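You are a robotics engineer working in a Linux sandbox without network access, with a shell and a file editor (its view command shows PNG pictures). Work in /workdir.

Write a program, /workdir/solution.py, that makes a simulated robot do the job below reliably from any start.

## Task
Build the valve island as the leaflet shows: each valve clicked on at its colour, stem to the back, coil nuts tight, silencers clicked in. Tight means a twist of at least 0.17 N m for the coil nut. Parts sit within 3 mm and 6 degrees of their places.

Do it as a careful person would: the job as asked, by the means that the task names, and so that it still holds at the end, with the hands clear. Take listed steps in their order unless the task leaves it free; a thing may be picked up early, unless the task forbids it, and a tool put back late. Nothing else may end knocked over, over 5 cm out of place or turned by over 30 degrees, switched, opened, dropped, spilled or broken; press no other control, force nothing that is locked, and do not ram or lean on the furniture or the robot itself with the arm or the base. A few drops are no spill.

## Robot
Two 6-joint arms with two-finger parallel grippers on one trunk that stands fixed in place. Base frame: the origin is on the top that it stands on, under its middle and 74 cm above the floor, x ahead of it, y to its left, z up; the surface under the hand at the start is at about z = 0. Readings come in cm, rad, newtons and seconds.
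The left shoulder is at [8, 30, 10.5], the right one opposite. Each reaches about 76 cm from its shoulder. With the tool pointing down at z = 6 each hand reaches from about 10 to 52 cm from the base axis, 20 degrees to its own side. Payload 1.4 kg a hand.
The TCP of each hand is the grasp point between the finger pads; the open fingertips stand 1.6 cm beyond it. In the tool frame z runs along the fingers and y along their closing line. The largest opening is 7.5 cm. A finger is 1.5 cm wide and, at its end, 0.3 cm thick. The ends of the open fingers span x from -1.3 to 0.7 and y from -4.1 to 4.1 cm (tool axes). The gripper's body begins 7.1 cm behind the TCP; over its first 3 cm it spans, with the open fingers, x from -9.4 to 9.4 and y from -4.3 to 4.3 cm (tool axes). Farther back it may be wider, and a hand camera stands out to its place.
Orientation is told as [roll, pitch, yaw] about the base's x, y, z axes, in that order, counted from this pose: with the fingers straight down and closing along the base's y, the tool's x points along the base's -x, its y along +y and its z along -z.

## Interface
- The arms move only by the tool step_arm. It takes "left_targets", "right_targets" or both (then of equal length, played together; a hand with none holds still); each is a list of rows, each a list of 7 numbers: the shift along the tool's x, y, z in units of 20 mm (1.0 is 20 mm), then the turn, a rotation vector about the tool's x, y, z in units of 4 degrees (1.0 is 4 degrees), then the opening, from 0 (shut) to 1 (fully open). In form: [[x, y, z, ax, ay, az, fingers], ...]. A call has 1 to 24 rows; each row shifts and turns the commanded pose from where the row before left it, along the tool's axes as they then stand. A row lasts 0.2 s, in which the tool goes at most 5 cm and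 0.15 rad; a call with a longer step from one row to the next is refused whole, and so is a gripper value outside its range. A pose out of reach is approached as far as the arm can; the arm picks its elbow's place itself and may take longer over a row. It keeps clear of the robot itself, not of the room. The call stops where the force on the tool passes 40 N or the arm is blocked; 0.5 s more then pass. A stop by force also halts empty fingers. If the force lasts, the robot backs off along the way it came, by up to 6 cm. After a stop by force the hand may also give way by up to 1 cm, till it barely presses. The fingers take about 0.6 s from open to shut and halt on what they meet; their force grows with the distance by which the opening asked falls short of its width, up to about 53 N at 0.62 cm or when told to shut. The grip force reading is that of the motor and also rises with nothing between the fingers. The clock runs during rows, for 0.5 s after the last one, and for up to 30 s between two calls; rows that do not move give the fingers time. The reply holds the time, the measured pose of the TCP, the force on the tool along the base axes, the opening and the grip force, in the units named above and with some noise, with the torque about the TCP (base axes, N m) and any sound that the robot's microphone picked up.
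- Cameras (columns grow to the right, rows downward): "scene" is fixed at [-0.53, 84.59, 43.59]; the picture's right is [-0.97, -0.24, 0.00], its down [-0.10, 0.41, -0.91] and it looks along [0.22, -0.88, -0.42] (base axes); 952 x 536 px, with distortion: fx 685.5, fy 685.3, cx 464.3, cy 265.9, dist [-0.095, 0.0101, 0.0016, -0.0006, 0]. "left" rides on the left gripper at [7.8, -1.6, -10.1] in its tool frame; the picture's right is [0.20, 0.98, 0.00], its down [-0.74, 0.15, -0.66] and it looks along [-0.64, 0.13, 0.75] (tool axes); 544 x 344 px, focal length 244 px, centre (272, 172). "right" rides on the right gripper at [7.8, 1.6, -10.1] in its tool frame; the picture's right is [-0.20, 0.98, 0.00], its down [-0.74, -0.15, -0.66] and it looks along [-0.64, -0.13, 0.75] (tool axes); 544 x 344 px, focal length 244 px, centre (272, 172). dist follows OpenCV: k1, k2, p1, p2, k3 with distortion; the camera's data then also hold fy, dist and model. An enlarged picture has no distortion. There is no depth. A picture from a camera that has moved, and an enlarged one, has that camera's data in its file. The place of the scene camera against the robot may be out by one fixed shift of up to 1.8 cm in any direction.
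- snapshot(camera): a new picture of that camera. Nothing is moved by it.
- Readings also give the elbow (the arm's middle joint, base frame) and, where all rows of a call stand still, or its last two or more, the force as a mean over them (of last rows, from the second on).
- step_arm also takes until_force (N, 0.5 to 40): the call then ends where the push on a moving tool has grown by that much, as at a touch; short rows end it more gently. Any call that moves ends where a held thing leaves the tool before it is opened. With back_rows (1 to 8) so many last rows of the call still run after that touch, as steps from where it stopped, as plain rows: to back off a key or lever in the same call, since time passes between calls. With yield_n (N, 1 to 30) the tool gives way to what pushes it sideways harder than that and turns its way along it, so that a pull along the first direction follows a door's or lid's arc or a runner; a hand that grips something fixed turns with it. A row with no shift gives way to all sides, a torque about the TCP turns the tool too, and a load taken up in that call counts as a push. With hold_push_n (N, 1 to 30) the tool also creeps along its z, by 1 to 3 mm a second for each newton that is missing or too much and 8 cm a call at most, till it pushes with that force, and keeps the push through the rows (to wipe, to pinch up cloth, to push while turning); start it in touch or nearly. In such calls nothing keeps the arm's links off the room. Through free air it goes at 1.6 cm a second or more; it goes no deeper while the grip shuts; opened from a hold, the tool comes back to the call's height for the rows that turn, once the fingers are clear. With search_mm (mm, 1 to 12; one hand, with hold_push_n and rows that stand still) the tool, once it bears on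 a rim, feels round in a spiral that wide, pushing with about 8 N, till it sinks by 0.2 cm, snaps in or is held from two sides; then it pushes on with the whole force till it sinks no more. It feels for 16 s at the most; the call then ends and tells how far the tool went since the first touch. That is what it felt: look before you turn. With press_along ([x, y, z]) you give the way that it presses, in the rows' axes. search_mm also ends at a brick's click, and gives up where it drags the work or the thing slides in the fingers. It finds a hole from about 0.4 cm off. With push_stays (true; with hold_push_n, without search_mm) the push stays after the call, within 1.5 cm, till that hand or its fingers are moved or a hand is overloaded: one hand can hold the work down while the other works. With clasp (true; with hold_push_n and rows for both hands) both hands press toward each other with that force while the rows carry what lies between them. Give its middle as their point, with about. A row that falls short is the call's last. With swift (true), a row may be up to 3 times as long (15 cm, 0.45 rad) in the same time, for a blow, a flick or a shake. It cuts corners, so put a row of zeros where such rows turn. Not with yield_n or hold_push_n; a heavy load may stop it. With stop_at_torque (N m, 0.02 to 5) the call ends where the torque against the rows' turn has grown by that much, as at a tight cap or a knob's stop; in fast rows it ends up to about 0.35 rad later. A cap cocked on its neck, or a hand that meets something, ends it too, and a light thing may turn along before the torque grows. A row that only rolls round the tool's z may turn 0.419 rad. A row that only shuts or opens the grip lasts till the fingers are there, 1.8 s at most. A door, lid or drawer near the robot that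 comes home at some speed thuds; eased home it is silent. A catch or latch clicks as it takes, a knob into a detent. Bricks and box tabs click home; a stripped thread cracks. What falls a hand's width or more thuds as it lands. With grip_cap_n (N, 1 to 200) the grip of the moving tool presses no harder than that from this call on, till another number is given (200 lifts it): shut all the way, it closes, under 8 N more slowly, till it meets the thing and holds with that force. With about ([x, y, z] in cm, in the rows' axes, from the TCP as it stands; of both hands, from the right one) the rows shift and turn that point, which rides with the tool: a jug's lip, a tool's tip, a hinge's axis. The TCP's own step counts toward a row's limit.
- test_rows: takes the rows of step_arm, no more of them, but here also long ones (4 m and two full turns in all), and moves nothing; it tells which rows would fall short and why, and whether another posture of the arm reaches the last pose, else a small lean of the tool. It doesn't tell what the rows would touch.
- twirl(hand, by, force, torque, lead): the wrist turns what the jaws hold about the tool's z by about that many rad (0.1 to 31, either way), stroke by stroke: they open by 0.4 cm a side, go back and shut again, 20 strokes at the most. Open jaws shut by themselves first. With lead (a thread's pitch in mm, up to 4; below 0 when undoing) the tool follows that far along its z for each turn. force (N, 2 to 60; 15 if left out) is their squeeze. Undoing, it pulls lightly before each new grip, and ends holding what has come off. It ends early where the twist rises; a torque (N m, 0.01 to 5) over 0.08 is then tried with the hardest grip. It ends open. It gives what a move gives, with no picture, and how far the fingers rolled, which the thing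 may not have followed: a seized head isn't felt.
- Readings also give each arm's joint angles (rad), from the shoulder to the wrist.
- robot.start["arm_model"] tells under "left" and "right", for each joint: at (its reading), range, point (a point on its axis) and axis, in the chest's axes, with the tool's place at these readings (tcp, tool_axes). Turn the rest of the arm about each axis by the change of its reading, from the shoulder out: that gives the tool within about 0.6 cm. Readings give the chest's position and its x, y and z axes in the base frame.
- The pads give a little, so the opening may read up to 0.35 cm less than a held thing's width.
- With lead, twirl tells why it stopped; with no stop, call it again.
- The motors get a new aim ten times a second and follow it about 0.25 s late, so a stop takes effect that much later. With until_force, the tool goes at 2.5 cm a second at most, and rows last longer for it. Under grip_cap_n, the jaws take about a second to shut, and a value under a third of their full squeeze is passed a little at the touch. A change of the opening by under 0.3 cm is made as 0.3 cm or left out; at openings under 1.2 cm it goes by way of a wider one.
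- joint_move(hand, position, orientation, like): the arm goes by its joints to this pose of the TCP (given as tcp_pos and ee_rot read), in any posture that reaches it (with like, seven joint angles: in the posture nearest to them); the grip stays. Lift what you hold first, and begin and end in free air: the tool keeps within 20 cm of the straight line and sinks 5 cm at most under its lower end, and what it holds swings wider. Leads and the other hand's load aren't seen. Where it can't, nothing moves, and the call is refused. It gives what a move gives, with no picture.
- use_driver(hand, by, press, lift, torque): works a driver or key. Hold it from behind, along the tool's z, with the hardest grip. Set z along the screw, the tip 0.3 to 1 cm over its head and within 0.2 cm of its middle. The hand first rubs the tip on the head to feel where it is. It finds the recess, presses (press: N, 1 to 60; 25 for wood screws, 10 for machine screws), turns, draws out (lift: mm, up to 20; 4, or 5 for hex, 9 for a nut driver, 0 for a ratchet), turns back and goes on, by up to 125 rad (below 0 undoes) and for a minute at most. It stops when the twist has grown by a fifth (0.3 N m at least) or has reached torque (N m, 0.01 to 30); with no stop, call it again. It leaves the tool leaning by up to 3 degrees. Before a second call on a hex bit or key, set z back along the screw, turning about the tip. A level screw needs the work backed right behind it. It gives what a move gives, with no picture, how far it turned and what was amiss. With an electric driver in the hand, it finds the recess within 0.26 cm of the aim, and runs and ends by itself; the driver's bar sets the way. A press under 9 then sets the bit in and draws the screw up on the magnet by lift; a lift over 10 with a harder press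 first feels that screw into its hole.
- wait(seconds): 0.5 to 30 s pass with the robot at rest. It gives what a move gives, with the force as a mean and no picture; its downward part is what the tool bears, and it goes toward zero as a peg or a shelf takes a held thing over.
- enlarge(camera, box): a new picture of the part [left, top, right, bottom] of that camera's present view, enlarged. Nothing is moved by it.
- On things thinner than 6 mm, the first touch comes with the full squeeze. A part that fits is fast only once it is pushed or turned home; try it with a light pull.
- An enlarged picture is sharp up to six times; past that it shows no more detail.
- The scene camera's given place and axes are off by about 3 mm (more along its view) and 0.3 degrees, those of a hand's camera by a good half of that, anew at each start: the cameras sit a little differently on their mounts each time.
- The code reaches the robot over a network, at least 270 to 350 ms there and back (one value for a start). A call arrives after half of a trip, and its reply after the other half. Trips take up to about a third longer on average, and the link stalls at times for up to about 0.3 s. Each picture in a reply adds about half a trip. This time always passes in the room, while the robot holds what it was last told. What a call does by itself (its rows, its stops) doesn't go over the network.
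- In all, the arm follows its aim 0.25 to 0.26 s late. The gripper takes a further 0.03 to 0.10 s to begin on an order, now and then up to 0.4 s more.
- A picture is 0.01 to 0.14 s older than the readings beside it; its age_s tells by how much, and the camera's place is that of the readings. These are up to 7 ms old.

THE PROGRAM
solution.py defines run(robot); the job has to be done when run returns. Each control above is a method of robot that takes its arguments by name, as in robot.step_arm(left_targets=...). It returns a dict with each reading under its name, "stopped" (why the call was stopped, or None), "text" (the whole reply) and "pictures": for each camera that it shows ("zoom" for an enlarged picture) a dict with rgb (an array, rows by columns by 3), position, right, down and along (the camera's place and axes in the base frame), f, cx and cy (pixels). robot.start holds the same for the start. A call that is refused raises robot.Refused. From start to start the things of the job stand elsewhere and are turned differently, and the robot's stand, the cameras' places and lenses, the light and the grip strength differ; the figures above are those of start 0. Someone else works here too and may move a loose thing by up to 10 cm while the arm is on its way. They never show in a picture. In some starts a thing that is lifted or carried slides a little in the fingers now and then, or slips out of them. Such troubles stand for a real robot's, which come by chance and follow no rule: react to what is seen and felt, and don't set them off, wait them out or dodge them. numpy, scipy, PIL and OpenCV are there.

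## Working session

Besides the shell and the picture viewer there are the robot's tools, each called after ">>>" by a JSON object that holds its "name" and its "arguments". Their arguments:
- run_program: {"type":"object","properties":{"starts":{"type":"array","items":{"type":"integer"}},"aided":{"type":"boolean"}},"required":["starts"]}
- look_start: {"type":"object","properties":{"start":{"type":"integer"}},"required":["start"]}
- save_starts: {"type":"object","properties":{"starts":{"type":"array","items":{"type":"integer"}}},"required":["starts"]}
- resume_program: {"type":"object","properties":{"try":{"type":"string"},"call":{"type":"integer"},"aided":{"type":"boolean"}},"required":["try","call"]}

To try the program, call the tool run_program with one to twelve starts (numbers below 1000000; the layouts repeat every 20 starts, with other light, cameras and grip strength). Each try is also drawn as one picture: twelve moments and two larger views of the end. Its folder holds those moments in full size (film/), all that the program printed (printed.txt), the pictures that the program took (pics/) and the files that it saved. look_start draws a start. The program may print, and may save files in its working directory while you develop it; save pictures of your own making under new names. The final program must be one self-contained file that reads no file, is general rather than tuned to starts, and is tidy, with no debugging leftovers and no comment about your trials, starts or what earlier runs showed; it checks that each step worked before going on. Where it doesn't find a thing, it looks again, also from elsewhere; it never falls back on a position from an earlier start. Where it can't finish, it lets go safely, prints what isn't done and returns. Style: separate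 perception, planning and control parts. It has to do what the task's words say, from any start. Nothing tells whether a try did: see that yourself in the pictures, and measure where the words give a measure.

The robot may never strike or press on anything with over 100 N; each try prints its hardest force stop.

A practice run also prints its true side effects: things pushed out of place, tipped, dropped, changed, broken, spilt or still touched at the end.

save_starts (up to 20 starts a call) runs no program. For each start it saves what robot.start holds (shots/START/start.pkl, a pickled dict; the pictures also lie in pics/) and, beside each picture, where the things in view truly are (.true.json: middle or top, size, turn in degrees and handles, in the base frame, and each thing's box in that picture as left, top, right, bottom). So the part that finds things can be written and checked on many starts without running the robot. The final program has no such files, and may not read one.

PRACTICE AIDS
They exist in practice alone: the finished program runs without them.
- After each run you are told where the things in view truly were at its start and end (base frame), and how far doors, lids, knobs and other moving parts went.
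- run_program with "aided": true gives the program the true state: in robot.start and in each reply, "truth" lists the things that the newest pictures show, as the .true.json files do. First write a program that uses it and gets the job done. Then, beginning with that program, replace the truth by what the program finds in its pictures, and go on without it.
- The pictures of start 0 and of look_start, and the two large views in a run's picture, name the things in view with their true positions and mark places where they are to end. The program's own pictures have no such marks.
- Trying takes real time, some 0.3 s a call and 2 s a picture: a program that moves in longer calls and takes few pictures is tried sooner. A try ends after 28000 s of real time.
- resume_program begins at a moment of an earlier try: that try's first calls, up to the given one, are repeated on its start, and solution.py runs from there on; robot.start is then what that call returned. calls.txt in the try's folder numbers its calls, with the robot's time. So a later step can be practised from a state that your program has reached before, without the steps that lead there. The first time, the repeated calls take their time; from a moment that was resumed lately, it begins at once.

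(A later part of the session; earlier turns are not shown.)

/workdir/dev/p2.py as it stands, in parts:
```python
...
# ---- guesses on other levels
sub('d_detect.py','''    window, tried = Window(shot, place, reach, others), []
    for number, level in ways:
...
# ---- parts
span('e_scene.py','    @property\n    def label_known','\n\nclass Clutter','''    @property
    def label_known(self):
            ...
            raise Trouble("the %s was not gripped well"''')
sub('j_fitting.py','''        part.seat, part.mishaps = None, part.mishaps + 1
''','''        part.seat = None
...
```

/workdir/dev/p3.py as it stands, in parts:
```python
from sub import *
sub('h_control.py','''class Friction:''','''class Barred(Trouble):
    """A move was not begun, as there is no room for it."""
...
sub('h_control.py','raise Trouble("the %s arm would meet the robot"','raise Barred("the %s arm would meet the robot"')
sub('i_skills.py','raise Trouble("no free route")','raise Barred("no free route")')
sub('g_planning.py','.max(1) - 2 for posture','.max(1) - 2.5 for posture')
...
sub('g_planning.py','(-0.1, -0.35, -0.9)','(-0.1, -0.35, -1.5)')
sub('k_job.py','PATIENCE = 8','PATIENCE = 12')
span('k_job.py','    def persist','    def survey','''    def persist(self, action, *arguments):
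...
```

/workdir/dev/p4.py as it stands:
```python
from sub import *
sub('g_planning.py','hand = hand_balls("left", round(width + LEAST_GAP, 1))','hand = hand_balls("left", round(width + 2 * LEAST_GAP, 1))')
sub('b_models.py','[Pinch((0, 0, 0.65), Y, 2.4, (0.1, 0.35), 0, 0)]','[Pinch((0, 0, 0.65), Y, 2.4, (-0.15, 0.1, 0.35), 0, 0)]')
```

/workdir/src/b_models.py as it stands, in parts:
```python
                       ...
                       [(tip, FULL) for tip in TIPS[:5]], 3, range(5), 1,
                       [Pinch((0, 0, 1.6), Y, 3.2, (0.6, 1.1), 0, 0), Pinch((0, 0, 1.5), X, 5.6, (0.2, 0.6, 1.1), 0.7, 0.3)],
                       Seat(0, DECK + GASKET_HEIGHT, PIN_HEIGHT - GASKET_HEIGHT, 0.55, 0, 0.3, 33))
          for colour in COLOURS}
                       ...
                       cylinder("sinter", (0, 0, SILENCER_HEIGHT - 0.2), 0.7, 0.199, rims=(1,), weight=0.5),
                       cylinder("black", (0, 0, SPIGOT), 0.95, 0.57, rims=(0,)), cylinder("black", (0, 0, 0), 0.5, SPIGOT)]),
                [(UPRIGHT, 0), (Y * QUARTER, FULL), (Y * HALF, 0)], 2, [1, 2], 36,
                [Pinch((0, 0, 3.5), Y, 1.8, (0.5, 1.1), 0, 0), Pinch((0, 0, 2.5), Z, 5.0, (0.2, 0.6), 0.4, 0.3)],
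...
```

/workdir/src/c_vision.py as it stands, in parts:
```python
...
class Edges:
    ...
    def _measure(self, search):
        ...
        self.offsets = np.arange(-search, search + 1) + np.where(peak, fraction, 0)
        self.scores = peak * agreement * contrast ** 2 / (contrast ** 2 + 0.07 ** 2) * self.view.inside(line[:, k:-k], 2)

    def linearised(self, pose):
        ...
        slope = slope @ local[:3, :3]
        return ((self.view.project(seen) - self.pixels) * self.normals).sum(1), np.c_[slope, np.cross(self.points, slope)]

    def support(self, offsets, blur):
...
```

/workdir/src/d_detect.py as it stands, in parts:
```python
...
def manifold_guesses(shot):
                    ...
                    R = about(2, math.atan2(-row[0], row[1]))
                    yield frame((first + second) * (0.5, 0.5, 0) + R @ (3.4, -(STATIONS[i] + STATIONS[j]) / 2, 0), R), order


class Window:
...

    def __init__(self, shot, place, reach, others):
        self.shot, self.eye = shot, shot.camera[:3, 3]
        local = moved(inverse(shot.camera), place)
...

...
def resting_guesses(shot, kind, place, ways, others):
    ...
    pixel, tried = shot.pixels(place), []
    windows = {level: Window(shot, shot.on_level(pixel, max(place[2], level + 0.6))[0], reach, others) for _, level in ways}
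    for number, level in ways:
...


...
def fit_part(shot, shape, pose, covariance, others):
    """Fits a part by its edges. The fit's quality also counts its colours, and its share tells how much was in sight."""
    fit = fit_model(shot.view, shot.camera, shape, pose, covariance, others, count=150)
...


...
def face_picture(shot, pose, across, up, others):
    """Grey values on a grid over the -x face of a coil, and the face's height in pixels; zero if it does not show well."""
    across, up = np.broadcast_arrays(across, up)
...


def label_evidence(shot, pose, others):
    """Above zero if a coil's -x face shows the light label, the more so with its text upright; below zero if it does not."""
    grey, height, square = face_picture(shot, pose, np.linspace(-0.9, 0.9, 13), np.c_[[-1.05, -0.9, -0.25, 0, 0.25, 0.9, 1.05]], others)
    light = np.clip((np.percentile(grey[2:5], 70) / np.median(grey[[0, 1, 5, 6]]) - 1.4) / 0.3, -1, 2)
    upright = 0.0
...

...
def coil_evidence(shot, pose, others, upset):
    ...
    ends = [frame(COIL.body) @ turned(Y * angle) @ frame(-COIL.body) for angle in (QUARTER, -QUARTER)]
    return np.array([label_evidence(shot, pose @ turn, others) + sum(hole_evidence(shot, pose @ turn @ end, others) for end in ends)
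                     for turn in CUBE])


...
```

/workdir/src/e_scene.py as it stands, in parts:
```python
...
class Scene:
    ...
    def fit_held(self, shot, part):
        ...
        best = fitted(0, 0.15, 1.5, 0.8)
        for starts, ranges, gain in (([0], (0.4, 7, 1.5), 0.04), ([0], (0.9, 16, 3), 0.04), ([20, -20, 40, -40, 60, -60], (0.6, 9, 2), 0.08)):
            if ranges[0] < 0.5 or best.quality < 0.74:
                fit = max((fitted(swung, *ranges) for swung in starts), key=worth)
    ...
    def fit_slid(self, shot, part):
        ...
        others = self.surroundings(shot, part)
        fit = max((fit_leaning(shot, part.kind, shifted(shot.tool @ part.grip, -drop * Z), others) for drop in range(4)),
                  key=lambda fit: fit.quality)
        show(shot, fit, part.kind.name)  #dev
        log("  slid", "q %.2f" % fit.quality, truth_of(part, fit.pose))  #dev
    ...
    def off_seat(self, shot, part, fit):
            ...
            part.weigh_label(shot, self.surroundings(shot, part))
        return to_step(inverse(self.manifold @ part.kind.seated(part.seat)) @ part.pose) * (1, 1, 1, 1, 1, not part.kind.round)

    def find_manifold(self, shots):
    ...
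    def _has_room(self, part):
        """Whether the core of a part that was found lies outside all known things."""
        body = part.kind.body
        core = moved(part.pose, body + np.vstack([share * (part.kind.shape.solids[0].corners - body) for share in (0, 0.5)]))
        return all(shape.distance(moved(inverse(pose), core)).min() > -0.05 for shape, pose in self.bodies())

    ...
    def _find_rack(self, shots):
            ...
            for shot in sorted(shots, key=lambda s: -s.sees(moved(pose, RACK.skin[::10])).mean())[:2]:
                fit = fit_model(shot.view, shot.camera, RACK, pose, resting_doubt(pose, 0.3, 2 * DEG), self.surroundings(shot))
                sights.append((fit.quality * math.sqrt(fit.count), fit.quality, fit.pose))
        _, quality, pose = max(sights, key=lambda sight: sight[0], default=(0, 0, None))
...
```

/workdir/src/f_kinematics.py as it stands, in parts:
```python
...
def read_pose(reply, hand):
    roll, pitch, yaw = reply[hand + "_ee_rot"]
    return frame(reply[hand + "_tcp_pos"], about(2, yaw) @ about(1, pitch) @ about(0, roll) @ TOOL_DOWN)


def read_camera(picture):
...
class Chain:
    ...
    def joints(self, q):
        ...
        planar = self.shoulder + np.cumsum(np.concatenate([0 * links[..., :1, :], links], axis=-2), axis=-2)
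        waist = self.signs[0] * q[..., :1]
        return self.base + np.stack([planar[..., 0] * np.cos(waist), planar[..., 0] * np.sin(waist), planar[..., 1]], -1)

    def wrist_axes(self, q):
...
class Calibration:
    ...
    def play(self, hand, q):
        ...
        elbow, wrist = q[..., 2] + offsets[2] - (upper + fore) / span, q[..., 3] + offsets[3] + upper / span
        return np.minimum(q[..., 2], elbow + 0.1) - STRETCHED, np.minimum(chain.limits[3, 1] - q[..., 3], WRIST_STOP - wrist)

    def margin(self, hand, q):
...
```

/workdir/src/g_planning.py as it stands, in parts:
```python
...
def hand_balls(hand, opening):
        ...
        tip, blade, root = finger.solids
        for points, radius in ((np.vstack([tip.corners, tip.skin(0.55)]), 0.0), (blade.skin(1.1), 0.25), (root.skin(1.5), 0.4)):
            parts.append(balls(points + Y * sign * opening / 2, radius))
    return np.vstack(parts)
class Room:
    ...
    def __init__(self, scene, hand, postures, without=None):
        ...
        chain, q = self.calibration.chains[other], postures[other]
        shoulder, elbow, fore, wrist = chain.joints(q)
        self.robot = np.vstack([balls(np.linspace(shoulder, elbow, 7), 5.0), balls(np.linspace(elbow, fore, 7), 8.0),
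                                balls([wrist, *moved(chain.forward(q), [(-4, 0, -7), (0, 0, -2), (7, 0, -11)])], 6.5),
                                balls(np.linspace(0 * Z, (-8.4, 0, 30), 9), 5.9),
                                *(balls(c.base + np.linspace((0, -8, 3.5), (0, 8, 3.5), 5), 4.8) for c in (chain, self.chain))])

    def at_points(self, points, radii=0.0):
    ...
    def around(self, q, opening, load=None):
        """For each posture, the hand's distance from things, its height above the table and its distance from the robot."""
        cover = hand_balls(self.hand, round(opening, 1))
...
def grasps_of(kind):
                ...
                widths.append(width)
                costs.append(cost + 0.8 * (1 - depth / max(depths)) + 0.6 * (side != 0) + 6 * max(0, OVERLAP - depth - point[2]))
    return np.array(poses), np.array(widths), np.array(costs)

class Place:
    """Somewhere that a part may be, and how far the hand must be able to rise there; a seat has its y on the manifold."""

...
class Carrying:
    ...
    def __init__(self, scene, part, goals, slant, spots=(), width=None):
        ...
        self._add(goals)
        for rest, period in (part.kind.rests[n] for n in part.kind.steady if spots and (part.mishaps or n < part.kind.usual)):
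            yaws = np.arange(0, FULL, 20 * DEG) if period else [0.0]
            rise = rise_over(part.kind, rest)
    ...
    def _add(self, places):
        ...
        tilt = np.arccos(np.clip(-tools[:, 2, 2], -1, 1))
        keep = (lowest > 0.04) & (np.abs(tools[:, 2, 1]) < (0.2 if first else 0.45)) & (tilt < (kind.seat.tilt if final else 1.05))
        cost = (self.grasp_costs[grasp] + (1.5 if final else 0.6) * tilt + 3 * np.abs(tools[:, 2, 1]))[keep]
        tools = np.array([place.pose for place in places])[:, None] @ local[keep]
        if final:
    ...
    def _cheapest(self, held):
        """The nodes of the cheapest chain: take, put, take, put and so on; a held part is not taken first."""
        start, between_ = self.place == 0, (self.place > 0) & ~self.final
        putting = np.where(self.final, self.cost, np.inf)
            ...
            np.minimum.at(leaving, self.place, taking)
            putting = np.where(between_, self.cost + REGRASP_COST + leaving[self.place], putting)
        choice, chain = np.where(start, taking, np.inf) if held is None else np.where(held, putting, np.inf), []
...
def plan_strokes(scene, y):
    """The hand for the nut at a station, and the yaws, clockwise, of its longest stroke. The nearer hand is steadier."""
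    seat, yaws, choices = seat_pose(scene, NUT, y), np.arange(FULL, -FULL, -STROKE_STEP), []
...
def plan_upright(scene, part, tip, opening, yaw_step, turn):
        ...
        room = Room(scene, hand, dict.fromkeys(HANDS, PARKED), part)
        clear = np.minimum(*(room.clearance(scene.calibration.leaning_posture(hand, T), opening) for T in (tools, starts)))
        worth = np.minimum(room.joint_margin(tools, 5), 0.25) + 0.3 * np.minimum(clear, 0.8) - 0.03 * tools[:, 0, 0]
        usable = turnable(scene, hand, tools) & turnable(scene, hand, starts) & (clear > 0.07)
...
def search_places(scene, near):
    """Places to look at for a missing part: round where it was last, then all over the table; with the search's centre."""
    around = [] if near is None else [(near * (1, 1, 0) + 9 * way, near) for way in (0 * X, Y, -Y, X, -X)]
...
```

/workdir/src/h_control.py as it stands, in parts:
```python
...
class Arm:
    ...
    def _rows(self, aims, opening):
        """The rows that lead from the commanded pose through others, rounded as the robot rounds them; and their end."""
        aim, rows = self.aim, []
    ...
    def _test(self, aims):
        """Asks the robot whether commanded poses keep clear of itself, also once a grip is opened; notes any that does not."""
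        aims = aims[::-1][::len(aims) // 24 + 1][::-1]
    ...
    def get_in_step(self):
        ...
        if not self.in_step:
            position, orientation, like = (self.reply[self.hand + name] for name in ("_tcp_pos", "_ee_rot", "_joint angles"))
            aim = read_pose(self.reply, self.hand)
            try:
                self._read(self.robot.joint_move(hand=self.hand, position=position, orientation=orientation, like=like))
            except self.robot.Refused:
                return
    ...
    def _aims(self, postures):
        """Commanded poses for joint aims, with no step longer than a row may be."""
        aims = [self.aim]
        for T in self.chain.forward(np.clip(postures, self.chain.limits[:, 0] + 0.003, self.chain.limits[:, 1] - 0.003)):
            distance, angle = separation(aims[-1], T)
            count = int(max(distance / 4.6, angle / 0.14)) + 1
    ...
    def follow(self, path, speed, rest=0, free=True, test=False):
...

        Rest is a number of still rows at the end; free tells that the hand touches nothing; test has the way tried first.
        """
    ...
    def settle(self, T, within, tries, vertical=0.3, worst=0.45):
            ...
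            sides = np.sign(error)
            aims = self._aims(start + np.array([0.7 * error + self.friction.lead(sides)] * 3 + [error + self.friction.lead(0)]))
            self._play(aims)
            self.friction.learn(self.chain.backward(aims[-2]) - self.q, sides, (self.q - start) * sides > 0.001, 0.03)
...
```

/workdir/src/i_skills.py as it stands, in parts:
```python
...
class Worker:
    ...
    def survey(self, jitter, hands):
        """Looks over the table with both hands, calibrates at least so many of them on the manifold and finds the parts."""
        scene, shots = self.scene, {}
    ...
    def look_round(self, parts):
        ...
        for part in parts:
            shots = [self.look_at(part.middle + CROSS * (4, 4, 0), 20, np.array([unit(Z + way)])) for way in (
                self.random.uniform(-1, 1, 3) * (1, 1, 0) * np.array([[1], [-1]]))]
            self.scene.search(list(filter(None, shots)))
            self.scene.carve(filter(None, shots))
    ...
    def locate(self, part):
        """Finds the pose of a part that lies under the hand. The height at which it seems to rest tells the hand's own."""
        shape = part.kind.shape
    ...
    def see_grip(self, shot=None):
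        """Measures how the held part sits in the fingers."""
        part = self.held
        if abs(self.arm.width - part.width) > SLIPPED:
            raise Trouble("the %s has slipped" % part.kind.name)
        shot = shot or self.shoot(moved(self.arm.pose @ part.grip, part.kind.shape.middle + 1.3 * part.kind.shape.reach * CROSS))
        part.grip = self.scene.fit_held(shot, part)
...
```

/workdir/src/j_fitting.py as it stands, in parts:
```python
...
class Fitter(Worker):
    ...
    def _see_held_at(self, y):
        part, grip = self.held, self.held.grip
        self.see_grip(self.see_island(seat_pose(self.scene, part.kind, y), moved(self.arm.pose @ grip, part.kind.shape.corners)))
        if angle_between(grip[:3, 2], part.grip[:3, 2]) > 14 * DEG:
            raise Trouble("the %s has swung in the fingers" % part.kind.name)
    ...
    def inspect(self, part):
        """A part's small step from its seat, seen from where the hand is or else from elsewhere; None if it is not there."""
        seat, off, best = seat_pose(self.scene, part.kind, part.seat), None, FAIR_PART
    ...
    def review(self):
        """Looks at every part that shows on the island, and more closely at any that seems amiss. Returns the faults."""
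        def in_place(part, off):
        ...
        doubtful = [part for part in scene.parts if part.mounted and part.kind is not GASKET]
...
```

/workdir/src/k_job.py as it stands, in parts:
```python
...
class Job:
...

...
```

```bash
cd /workdir/dev; python - <<'E'
from sub import *
sub('b_models.py','''[Pinch((0, 0, 1.6), Y, 3.2, (0.6, 1.1), 0, 0), Pinch((0, 0, 1.5), X''','''[Pinch((0, 0, 1.6), Y, 3.2, (0.6, 1.1), 0, 0),
                        Pinch((0, 0, 1.5), X''')
sub('b_models.py','''0.57, rims=(0,)), cylinder("black", (0, 0, 0), 0.5, SPIGOT)]),''','''0.57, rims=(0,)),
                       cylinder("black", (0, 0, 0), 0.5, SPIGOT)]),''')
sub('c_vision.py','''        self.scores = peak * agreement * contrast ** 2 / (contrast ** 2 + 0.07 ** 2) * self.view.inside(line[:, k:-k], 2)
''','''        strength = contrast ** 2 / (contrast ** 2 + 0.07 ** 2)
        self.scores = peak * agreement * strength * self.view.inside(line[:, k:-k], 2)
''')
sub('c_vision.py','''        return ((self.view.project(seen) - self.pixels) * self.normals).sum(1), np.c_[slope, np.cross(self.points, slope)]
''','''        offsets = ((self.view.project(seen) - self.pixels) * self.normals).sum(1)
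        return offsets, np.c_[slope, np.cross(self.points, slope)]
''')
sub('d_detect.py','''                    yield frame((first + second) * (0.5, 0.5, 0) + R @ (3.4, -(STATIONS[i] + STATIONS[j]) / 2, 0), R), order
''','''                    middle = (first + second) * (0.5, 0.5, 0) + R @ (3.4, -(STATIONS[i] + STATIONS[j]) / 2, 0)
                    yield frame(middle, R), order
''')
sub('d_detect.py','''reach, others) for _, level in ways}''','''reach, others)
               for _, level in ways}''')
sub('d_detect.py','''Fits a part by its edges. The fit's quality also counts its colours, and its share tells how much was in sight.''','''Fits a part by its edges. The fit's quality also counts colours; its share tells how much was in sight.''')
sub('d_detect.py','''Grey values on a grid over the -x face of a coil, and the face's height in pixels; zero if it does not show well.''','''Grey values on a grid over a coil's -x face, its height in pixels (zero if hidden), and how squarely it shows.''')
sub('d_detect.py','''Above zero if a coil's -x face shows the light label, the more so with its text upright; below zero if it does not.''','''Above zero if a coil's -x face shows the light label, the more so with its text upright; else below zero.''')
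sub('d_detect.py','''    grey, height, square = face_picture(shot, pose, np.linspace(-0.9, 0.9, 13), np.c_[[-1.05, -0.9, -0.25, 0, 0.25, 0.9, 1.05]], others)
''','''    rows = np.c_[[-1.05, -0.9, -0.25, 0, 0.25, 0.9, 1.05]]
    grey, height, square = face_picture(shot, pose, np.linspace(-0.9, 0.9, 13), rows, others)
''')
sub('d_detect.py','''    return np.array([label_evidence(shot, pose @ turn, others) + sum(hole_evidence(shot, pose @ turn @ end, others) for end in ends)
                     for turn in CUBE])
''','''    return np.array([label_evidence(shot, T, others) + sum(hole_evidence(shot, T @ end, others) for end in ends)
                     for T in pose @ CUBE])
''')
sub('e_scene.py','''([0], (0.9, 16, 3), 0.04), ([20,''','''([0], (0.9, 16, 3), 0.04),
                                     ([20,''')
sub('e_scene.py','''        fit = max((fit_leaning(shot, part.kind, shifted(shot.tool @ part.grip, -drop * Z), others) for drop in range(4)),
                  key=lambda fit: fit.quality)
''','''        starts = [shifted(shot.tool @ part.grip, -drop * Z) for drop in range(4)]
        fit = max((fit_leaning(shot, part.kind, start, others) for start in starts), key=lambda fit: fit.quality)
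''')
sub('e_scene.py','''        return to_step(inverse(self.manifold @ part.kind.seated(part.seat)) @ part.pose) * (1, 1, 1, 1, 1, not part.kind.round)
''','''        step = to_step(inverse(self.manifold @ part.kind.seated(part.seat)) @ part.pose)
        return step * (1, 1, 1, 1, 1, not part.kind.round)
''')
sub('e_scene.py','''        body = part.kind.body
        core = moved(part.pose, body + np.vstack([share * (part.kind.shape.solids[0].corners - body) for share in (0, 0.5)]))
''','''        body, corners = part.kind.body, part.kind.shape.solids[0].corners
        core = moved(part.pose, np.vstack([body, (body + corners) / 2]))
''')
sub('e_scene.py','''                fit = fit_model(shot.view, shot.camera, RACK, pose, resting_doubt(pose, 0.3, 2 * DEG), self.surroundings(shot))
''','''                doubt = resting_doubt(pose, 0.3, 2 * DEG)
                fit = fit_model(shot.view, shot.camera, RACK, pose, doubt, self.surroundings(shot))
''')
sub('f_kinematics.py','''        waist = self.signs[0] * q[..., :1]
        return self.base + np.stack([planar[..., 0] * np.cos(waist), planar[..., 0] * np.sin(waist), planar[..., 1]], -1)
''','''        waist, out, up = self.signs[0] * q[..., :1], planar[..., 0], planar[..., 1]
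        return self.base + np.stack([out * np.cos(waist), out * np.sin(waist), up], -1)
''')
sub('f_kinematics.py','''        return np.minimum(q[..., 2], elbow + 0.1) - STRETCHED, np.minimum(''','''        return (np.minimum(q[..., 2], elbow + 0.1) - STRETCHED,
                np.minimum(''')
sub('f_kinematics.py','WRIST_STOP - wrist)\n','WRIST_STOP - wrist))\n')
sub('g_planning.py','''0.0), (blade.skin(1.1), 0.25), (root.skin(1.5), 0.4)):''','''0.0), (blade.skin(1.1), 0.25),
                               (root.skin(1.5), 0.4)):''')
sub('g_planning.py','''                                *(balls(c.base + np.linspace((0, -8, 3.5), (0, 8, 3.5), 5), 4.8) for c in (chain, self.chain))])
''','''                                balls(chain.base + foot, 4.8), balls(self.chain.base + foot, 4.8)])
''')
sub('g_planning.py','''        shoulder, elbow, fore, wrist = chain.joints(q)
''','''        shoulder, elbow, fore, wrist = chain.joints(q)
        foot = np.linspace((0, -8, 3.5), (0, 8, 3.5), 5)
''')
sub('g_planning.py','''For each posture, the hand's distance from things, its height above the table and its distance from the robot.''','''For each posture, the hand's distances from things, from the table and from the robot.''')
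sub('g_planning.py','''                costs.append(cost + 0.8 * (1 - depth / max(depths)) + 0.6 * (side != 0) + 6 * max(0, OVERLAP - depth - point[2]))
''','''                shallow = 0.8 * (1 - depth / max(depths)) + 6 * max(0, OVERLAP - depth - point[2])
                costs.append(cost + shallow + 0.6 * (side != 0))
''')
sub('g_planning.py','''Somewhere that a part may be, and how far the hand must be able to rise there; a seat has its y on the manifold.''','''Where a part may be, and how far the hand must be able to rise there; a seat has its y on the manifold.''')
sub('g_planning.py','''        for rest, period in (part.kind.rests[n] for n in part.kind.steady if spots and (part.mishaps or n < part.kind.usual)):
''','''        ways = [n for n in part.kind.steady if spots and (part.mishaps or n < part.kind.usual)]
        for rest, period in (part.kind.rests[n] for n in ways):
''')
sub('g_planning.py','''        keep = (lowest > 0.04) & (np.abs(tools[:, 2, 1]) < (0.2 if first else 0.45)) & (tilt < (kind.seat.tilt if final else 1.05))
        cost = (self.grasp_costs[grasp] + (1.5 if final else 0.6) * tilt + 3 * np.abs(tools[:, 2, 1]))[keep]
''','''        uneven = np.abs(tools[:, 2, 1])
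        keep = (lowest > 0.04) & (uneven < (0.2 if first else 0.45)) & (tilt < (kind.seat.tilt if final else 1.05))
        cost = (self.grasp_costs[grasp] + (1.5 if final else 0.6) * tilt + 3 * uneven)[keep]
''')
sub('g_planning.py','''The hand for the nut at a station, and the yaws, clockwise, of its longest stroke. The nearer hand is steadier.''','''The hand for the nut at a station (the nearer one is steadier) and the clockwise yaws of its longest stroke.''')
sub('g_planning.py','''        clear = np.minimum(*(room.clearance(scene.calibration.leaning_posture(hand, T), opening) for T in (tools, starts)))
''','''        postures = [scene.calibration.leaning_posture(hand, T) for T in (tools, starts)]
        clear = np.minimum(*(room.clearance(q, opening) for q in postures))
''')
sub('g_planning.py','''Places to look at for a missing part: round where it was last, then all over the table; with the search's centre.''','''Where to look for a missing part, each with the search's centre: round its last place, then everywhere.''')
sub('h_control.py','''The rows that lead from the commanded pose through others, rounded as the robot rounds them; and their end.''','''The rows from the commanded pose through others, rounded as the robot rounds them; and where they end.''')
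sub('h_control.py','''Asks the robot whether commanded poses keep clear of itself, also once a grip is opened; notes any that does not.''','''Asks whether commanded poses keep clear of the robot, also once a grip is opened; notes any that does not.''')
sub('h_control.py','''            position, orientation, like = (self.reply[self.hand + name] for name in ("_tcp_pos", "_ee_rot", "_joint angles"))
            aim = read_pose(self.reply, self.hand)
            try:
                self._read(self.robot.joint_move(hand=self.hand, position=position, orientation=orientation, like=like))
''','''            hand, reply, aim = self.hand, self.reply, read_pose(self.reply, self.hand)
            try:
                self._read(self.robot.joint_move(hand=hand, position=reply[hand + "_tcp_pos"],
                                                 orientation=reply[hand + "_ee_rot"], like=reply[hand + "_joint angles"]))
'''.replace('''reply[hand + "_tcp_pos"],
                                                 orientation=reply[hand + "_ee_rot"], like=reply[hand + "_joint angles"]))''','''reply[hand + "_tcp_pos"],
                                                 orientation=reply[hand + "_ee_rot"],
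                                                 like=reply[hand + "_joint angles"]))'''))
sub('h_control.py','''        aims = [self.aim]
        for T in self.chain.forward(np.clip(postures, self.chain.limits[:, 0] + 0.003, self.chain.limits[:, 1] - 0.003)):
''','''        aims, (low, high) = [self.aim], self.chain.limits.T
        for T in self.chain.forward(np.clip(postures, low + 0.003, high - 0.003)):
''')
sub('h_control.py','''Rest is a number of still rows at the end; free tells that the hand touches nothing; test has the way tried first.''','''Rest counts still rows at the end; free tells that the hand touches nothing; test has the way tried first.''')
sub('h_control.py','''            aims = self._aims(start + np.array([0.7 * error + self.friction.lead(sides)] * 3 + [error + self.friction.lead(0)]))
''','''            pulse = [0.7 * error + self.friction.lead(sides)] * 3 + [error + self.friction.lead(0)]
            aims = self._aims(start + np.array(pulse))
''')
sub('i_skills.py','''Looks over the table with both hands, calibrates at least so many of them on the manifold and finds the parts.''','''Looks over the table with both hands, calibrates at least so many on the manifold, and finds the parts.''')
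sub('i_skills.py','''Finds the pose of a part that lies under the hand. The height at which it seems to rest tells the hand's own.''','''Finds the pose of a part under the hand. The height at which it seems to rest tells the hand's own height.''')
sub('i_skills.py','''        part = self.held
        if abs(self.arm.width - part.width) > SLIPPED:''','''        part, shape = self.held, self.held.kind.shape
        if abs(self.arm.width - part.width) > SLIPPED:''')
sub('i_skills.py','''part.kind.shape.middle + 1.3 * part.kind.shape.reach * CROSS''','''shape.middle + 1.3 * shape.reach * CROSS''')
sub('j_fitting.py','''        self.see_grip(self.see_island(seat_pose(self.scene, part.kind, y), moved(self.arm.pose @ grip, part.kind.shape.corners)))
''','''        corners = moved(self.arm.pose @ grip, part.kind.shape.corners)
        self.see_grip(self.see_island(seat_pose(self.scene, part.kind, y), corners))
''')
sub('j_fitting.py','''A part's small step from its seat, seen from where the hand is or else from elsewhere; None if it is not there.''','''A part's small step from its seat, seen from where the hand is or from elsewhere; None if it is not there.''')
sub('j_fitting.py','''Looks at every part that shows on the island, and more closely at any that seems amiss. Returns the faults.''','''Looks at the parts that show on the island, and more closely at any that seems amiss. Returns the faults.''')
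sub('j_fitting.py','''        shot = self.look_at(moved(scene.manifold, [(-1.5, y, z) for y in PORTS + STATIONS for z in (5, 9)]), 22, -X[None])
''','''        front = [(-1.5, y, z) for y in PORTS + STATIONS for z in (5, 9)]
        shot = self.look_at(moved(scene.manifold, front), 22, -X[None])
''')
sub('k_job.py','''        return ["%d x %s" % (len(left), kind.name) for kind, seats in self.steps() if (left := self.open_seats(kind, seats))]
''','''        counts = [(len(self.open_seats(kind, seats)), kind.name) for kind, seats in self.steps()]
        return ["%d x %s" % (count, name) for count, name in counts if count]
''')
sub('i_skills.py','''            shots = [self.look_at(part.middle + CROSS * (4, 4, 0), 20, np.array([unit(Z + way)])) for way in (
                self.random.uniform(-1, 1, 3) * (1, 1, 0) * np.array([[1], [-1]]))]
''','''            points, side = part.middle + CROSS * (4, 4, 0), self.random.uniform(-1, 1, 3) * (1, 1, 0)
            shots = [self.look_at(points, 20, unit(Z + way)[None]) for way in (side, -side)]
''')
sub('g_planning.py','start, between_ = self.place == 0','start, interim = self.place == 0')
sub('g_planning.py','np.where(between_,','np.where(interim,')
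E
cd ..; grep -v '#dev$' src/*.py | awk -F: '{f=$1; sub(/^[^:]*:/,""); if (length($0)>120) print f": "$0}'; dev/build.sh dev/logp.py; grep -n "wrap(\|aligning(" dev/logp.py
```

```text
(no output)
```

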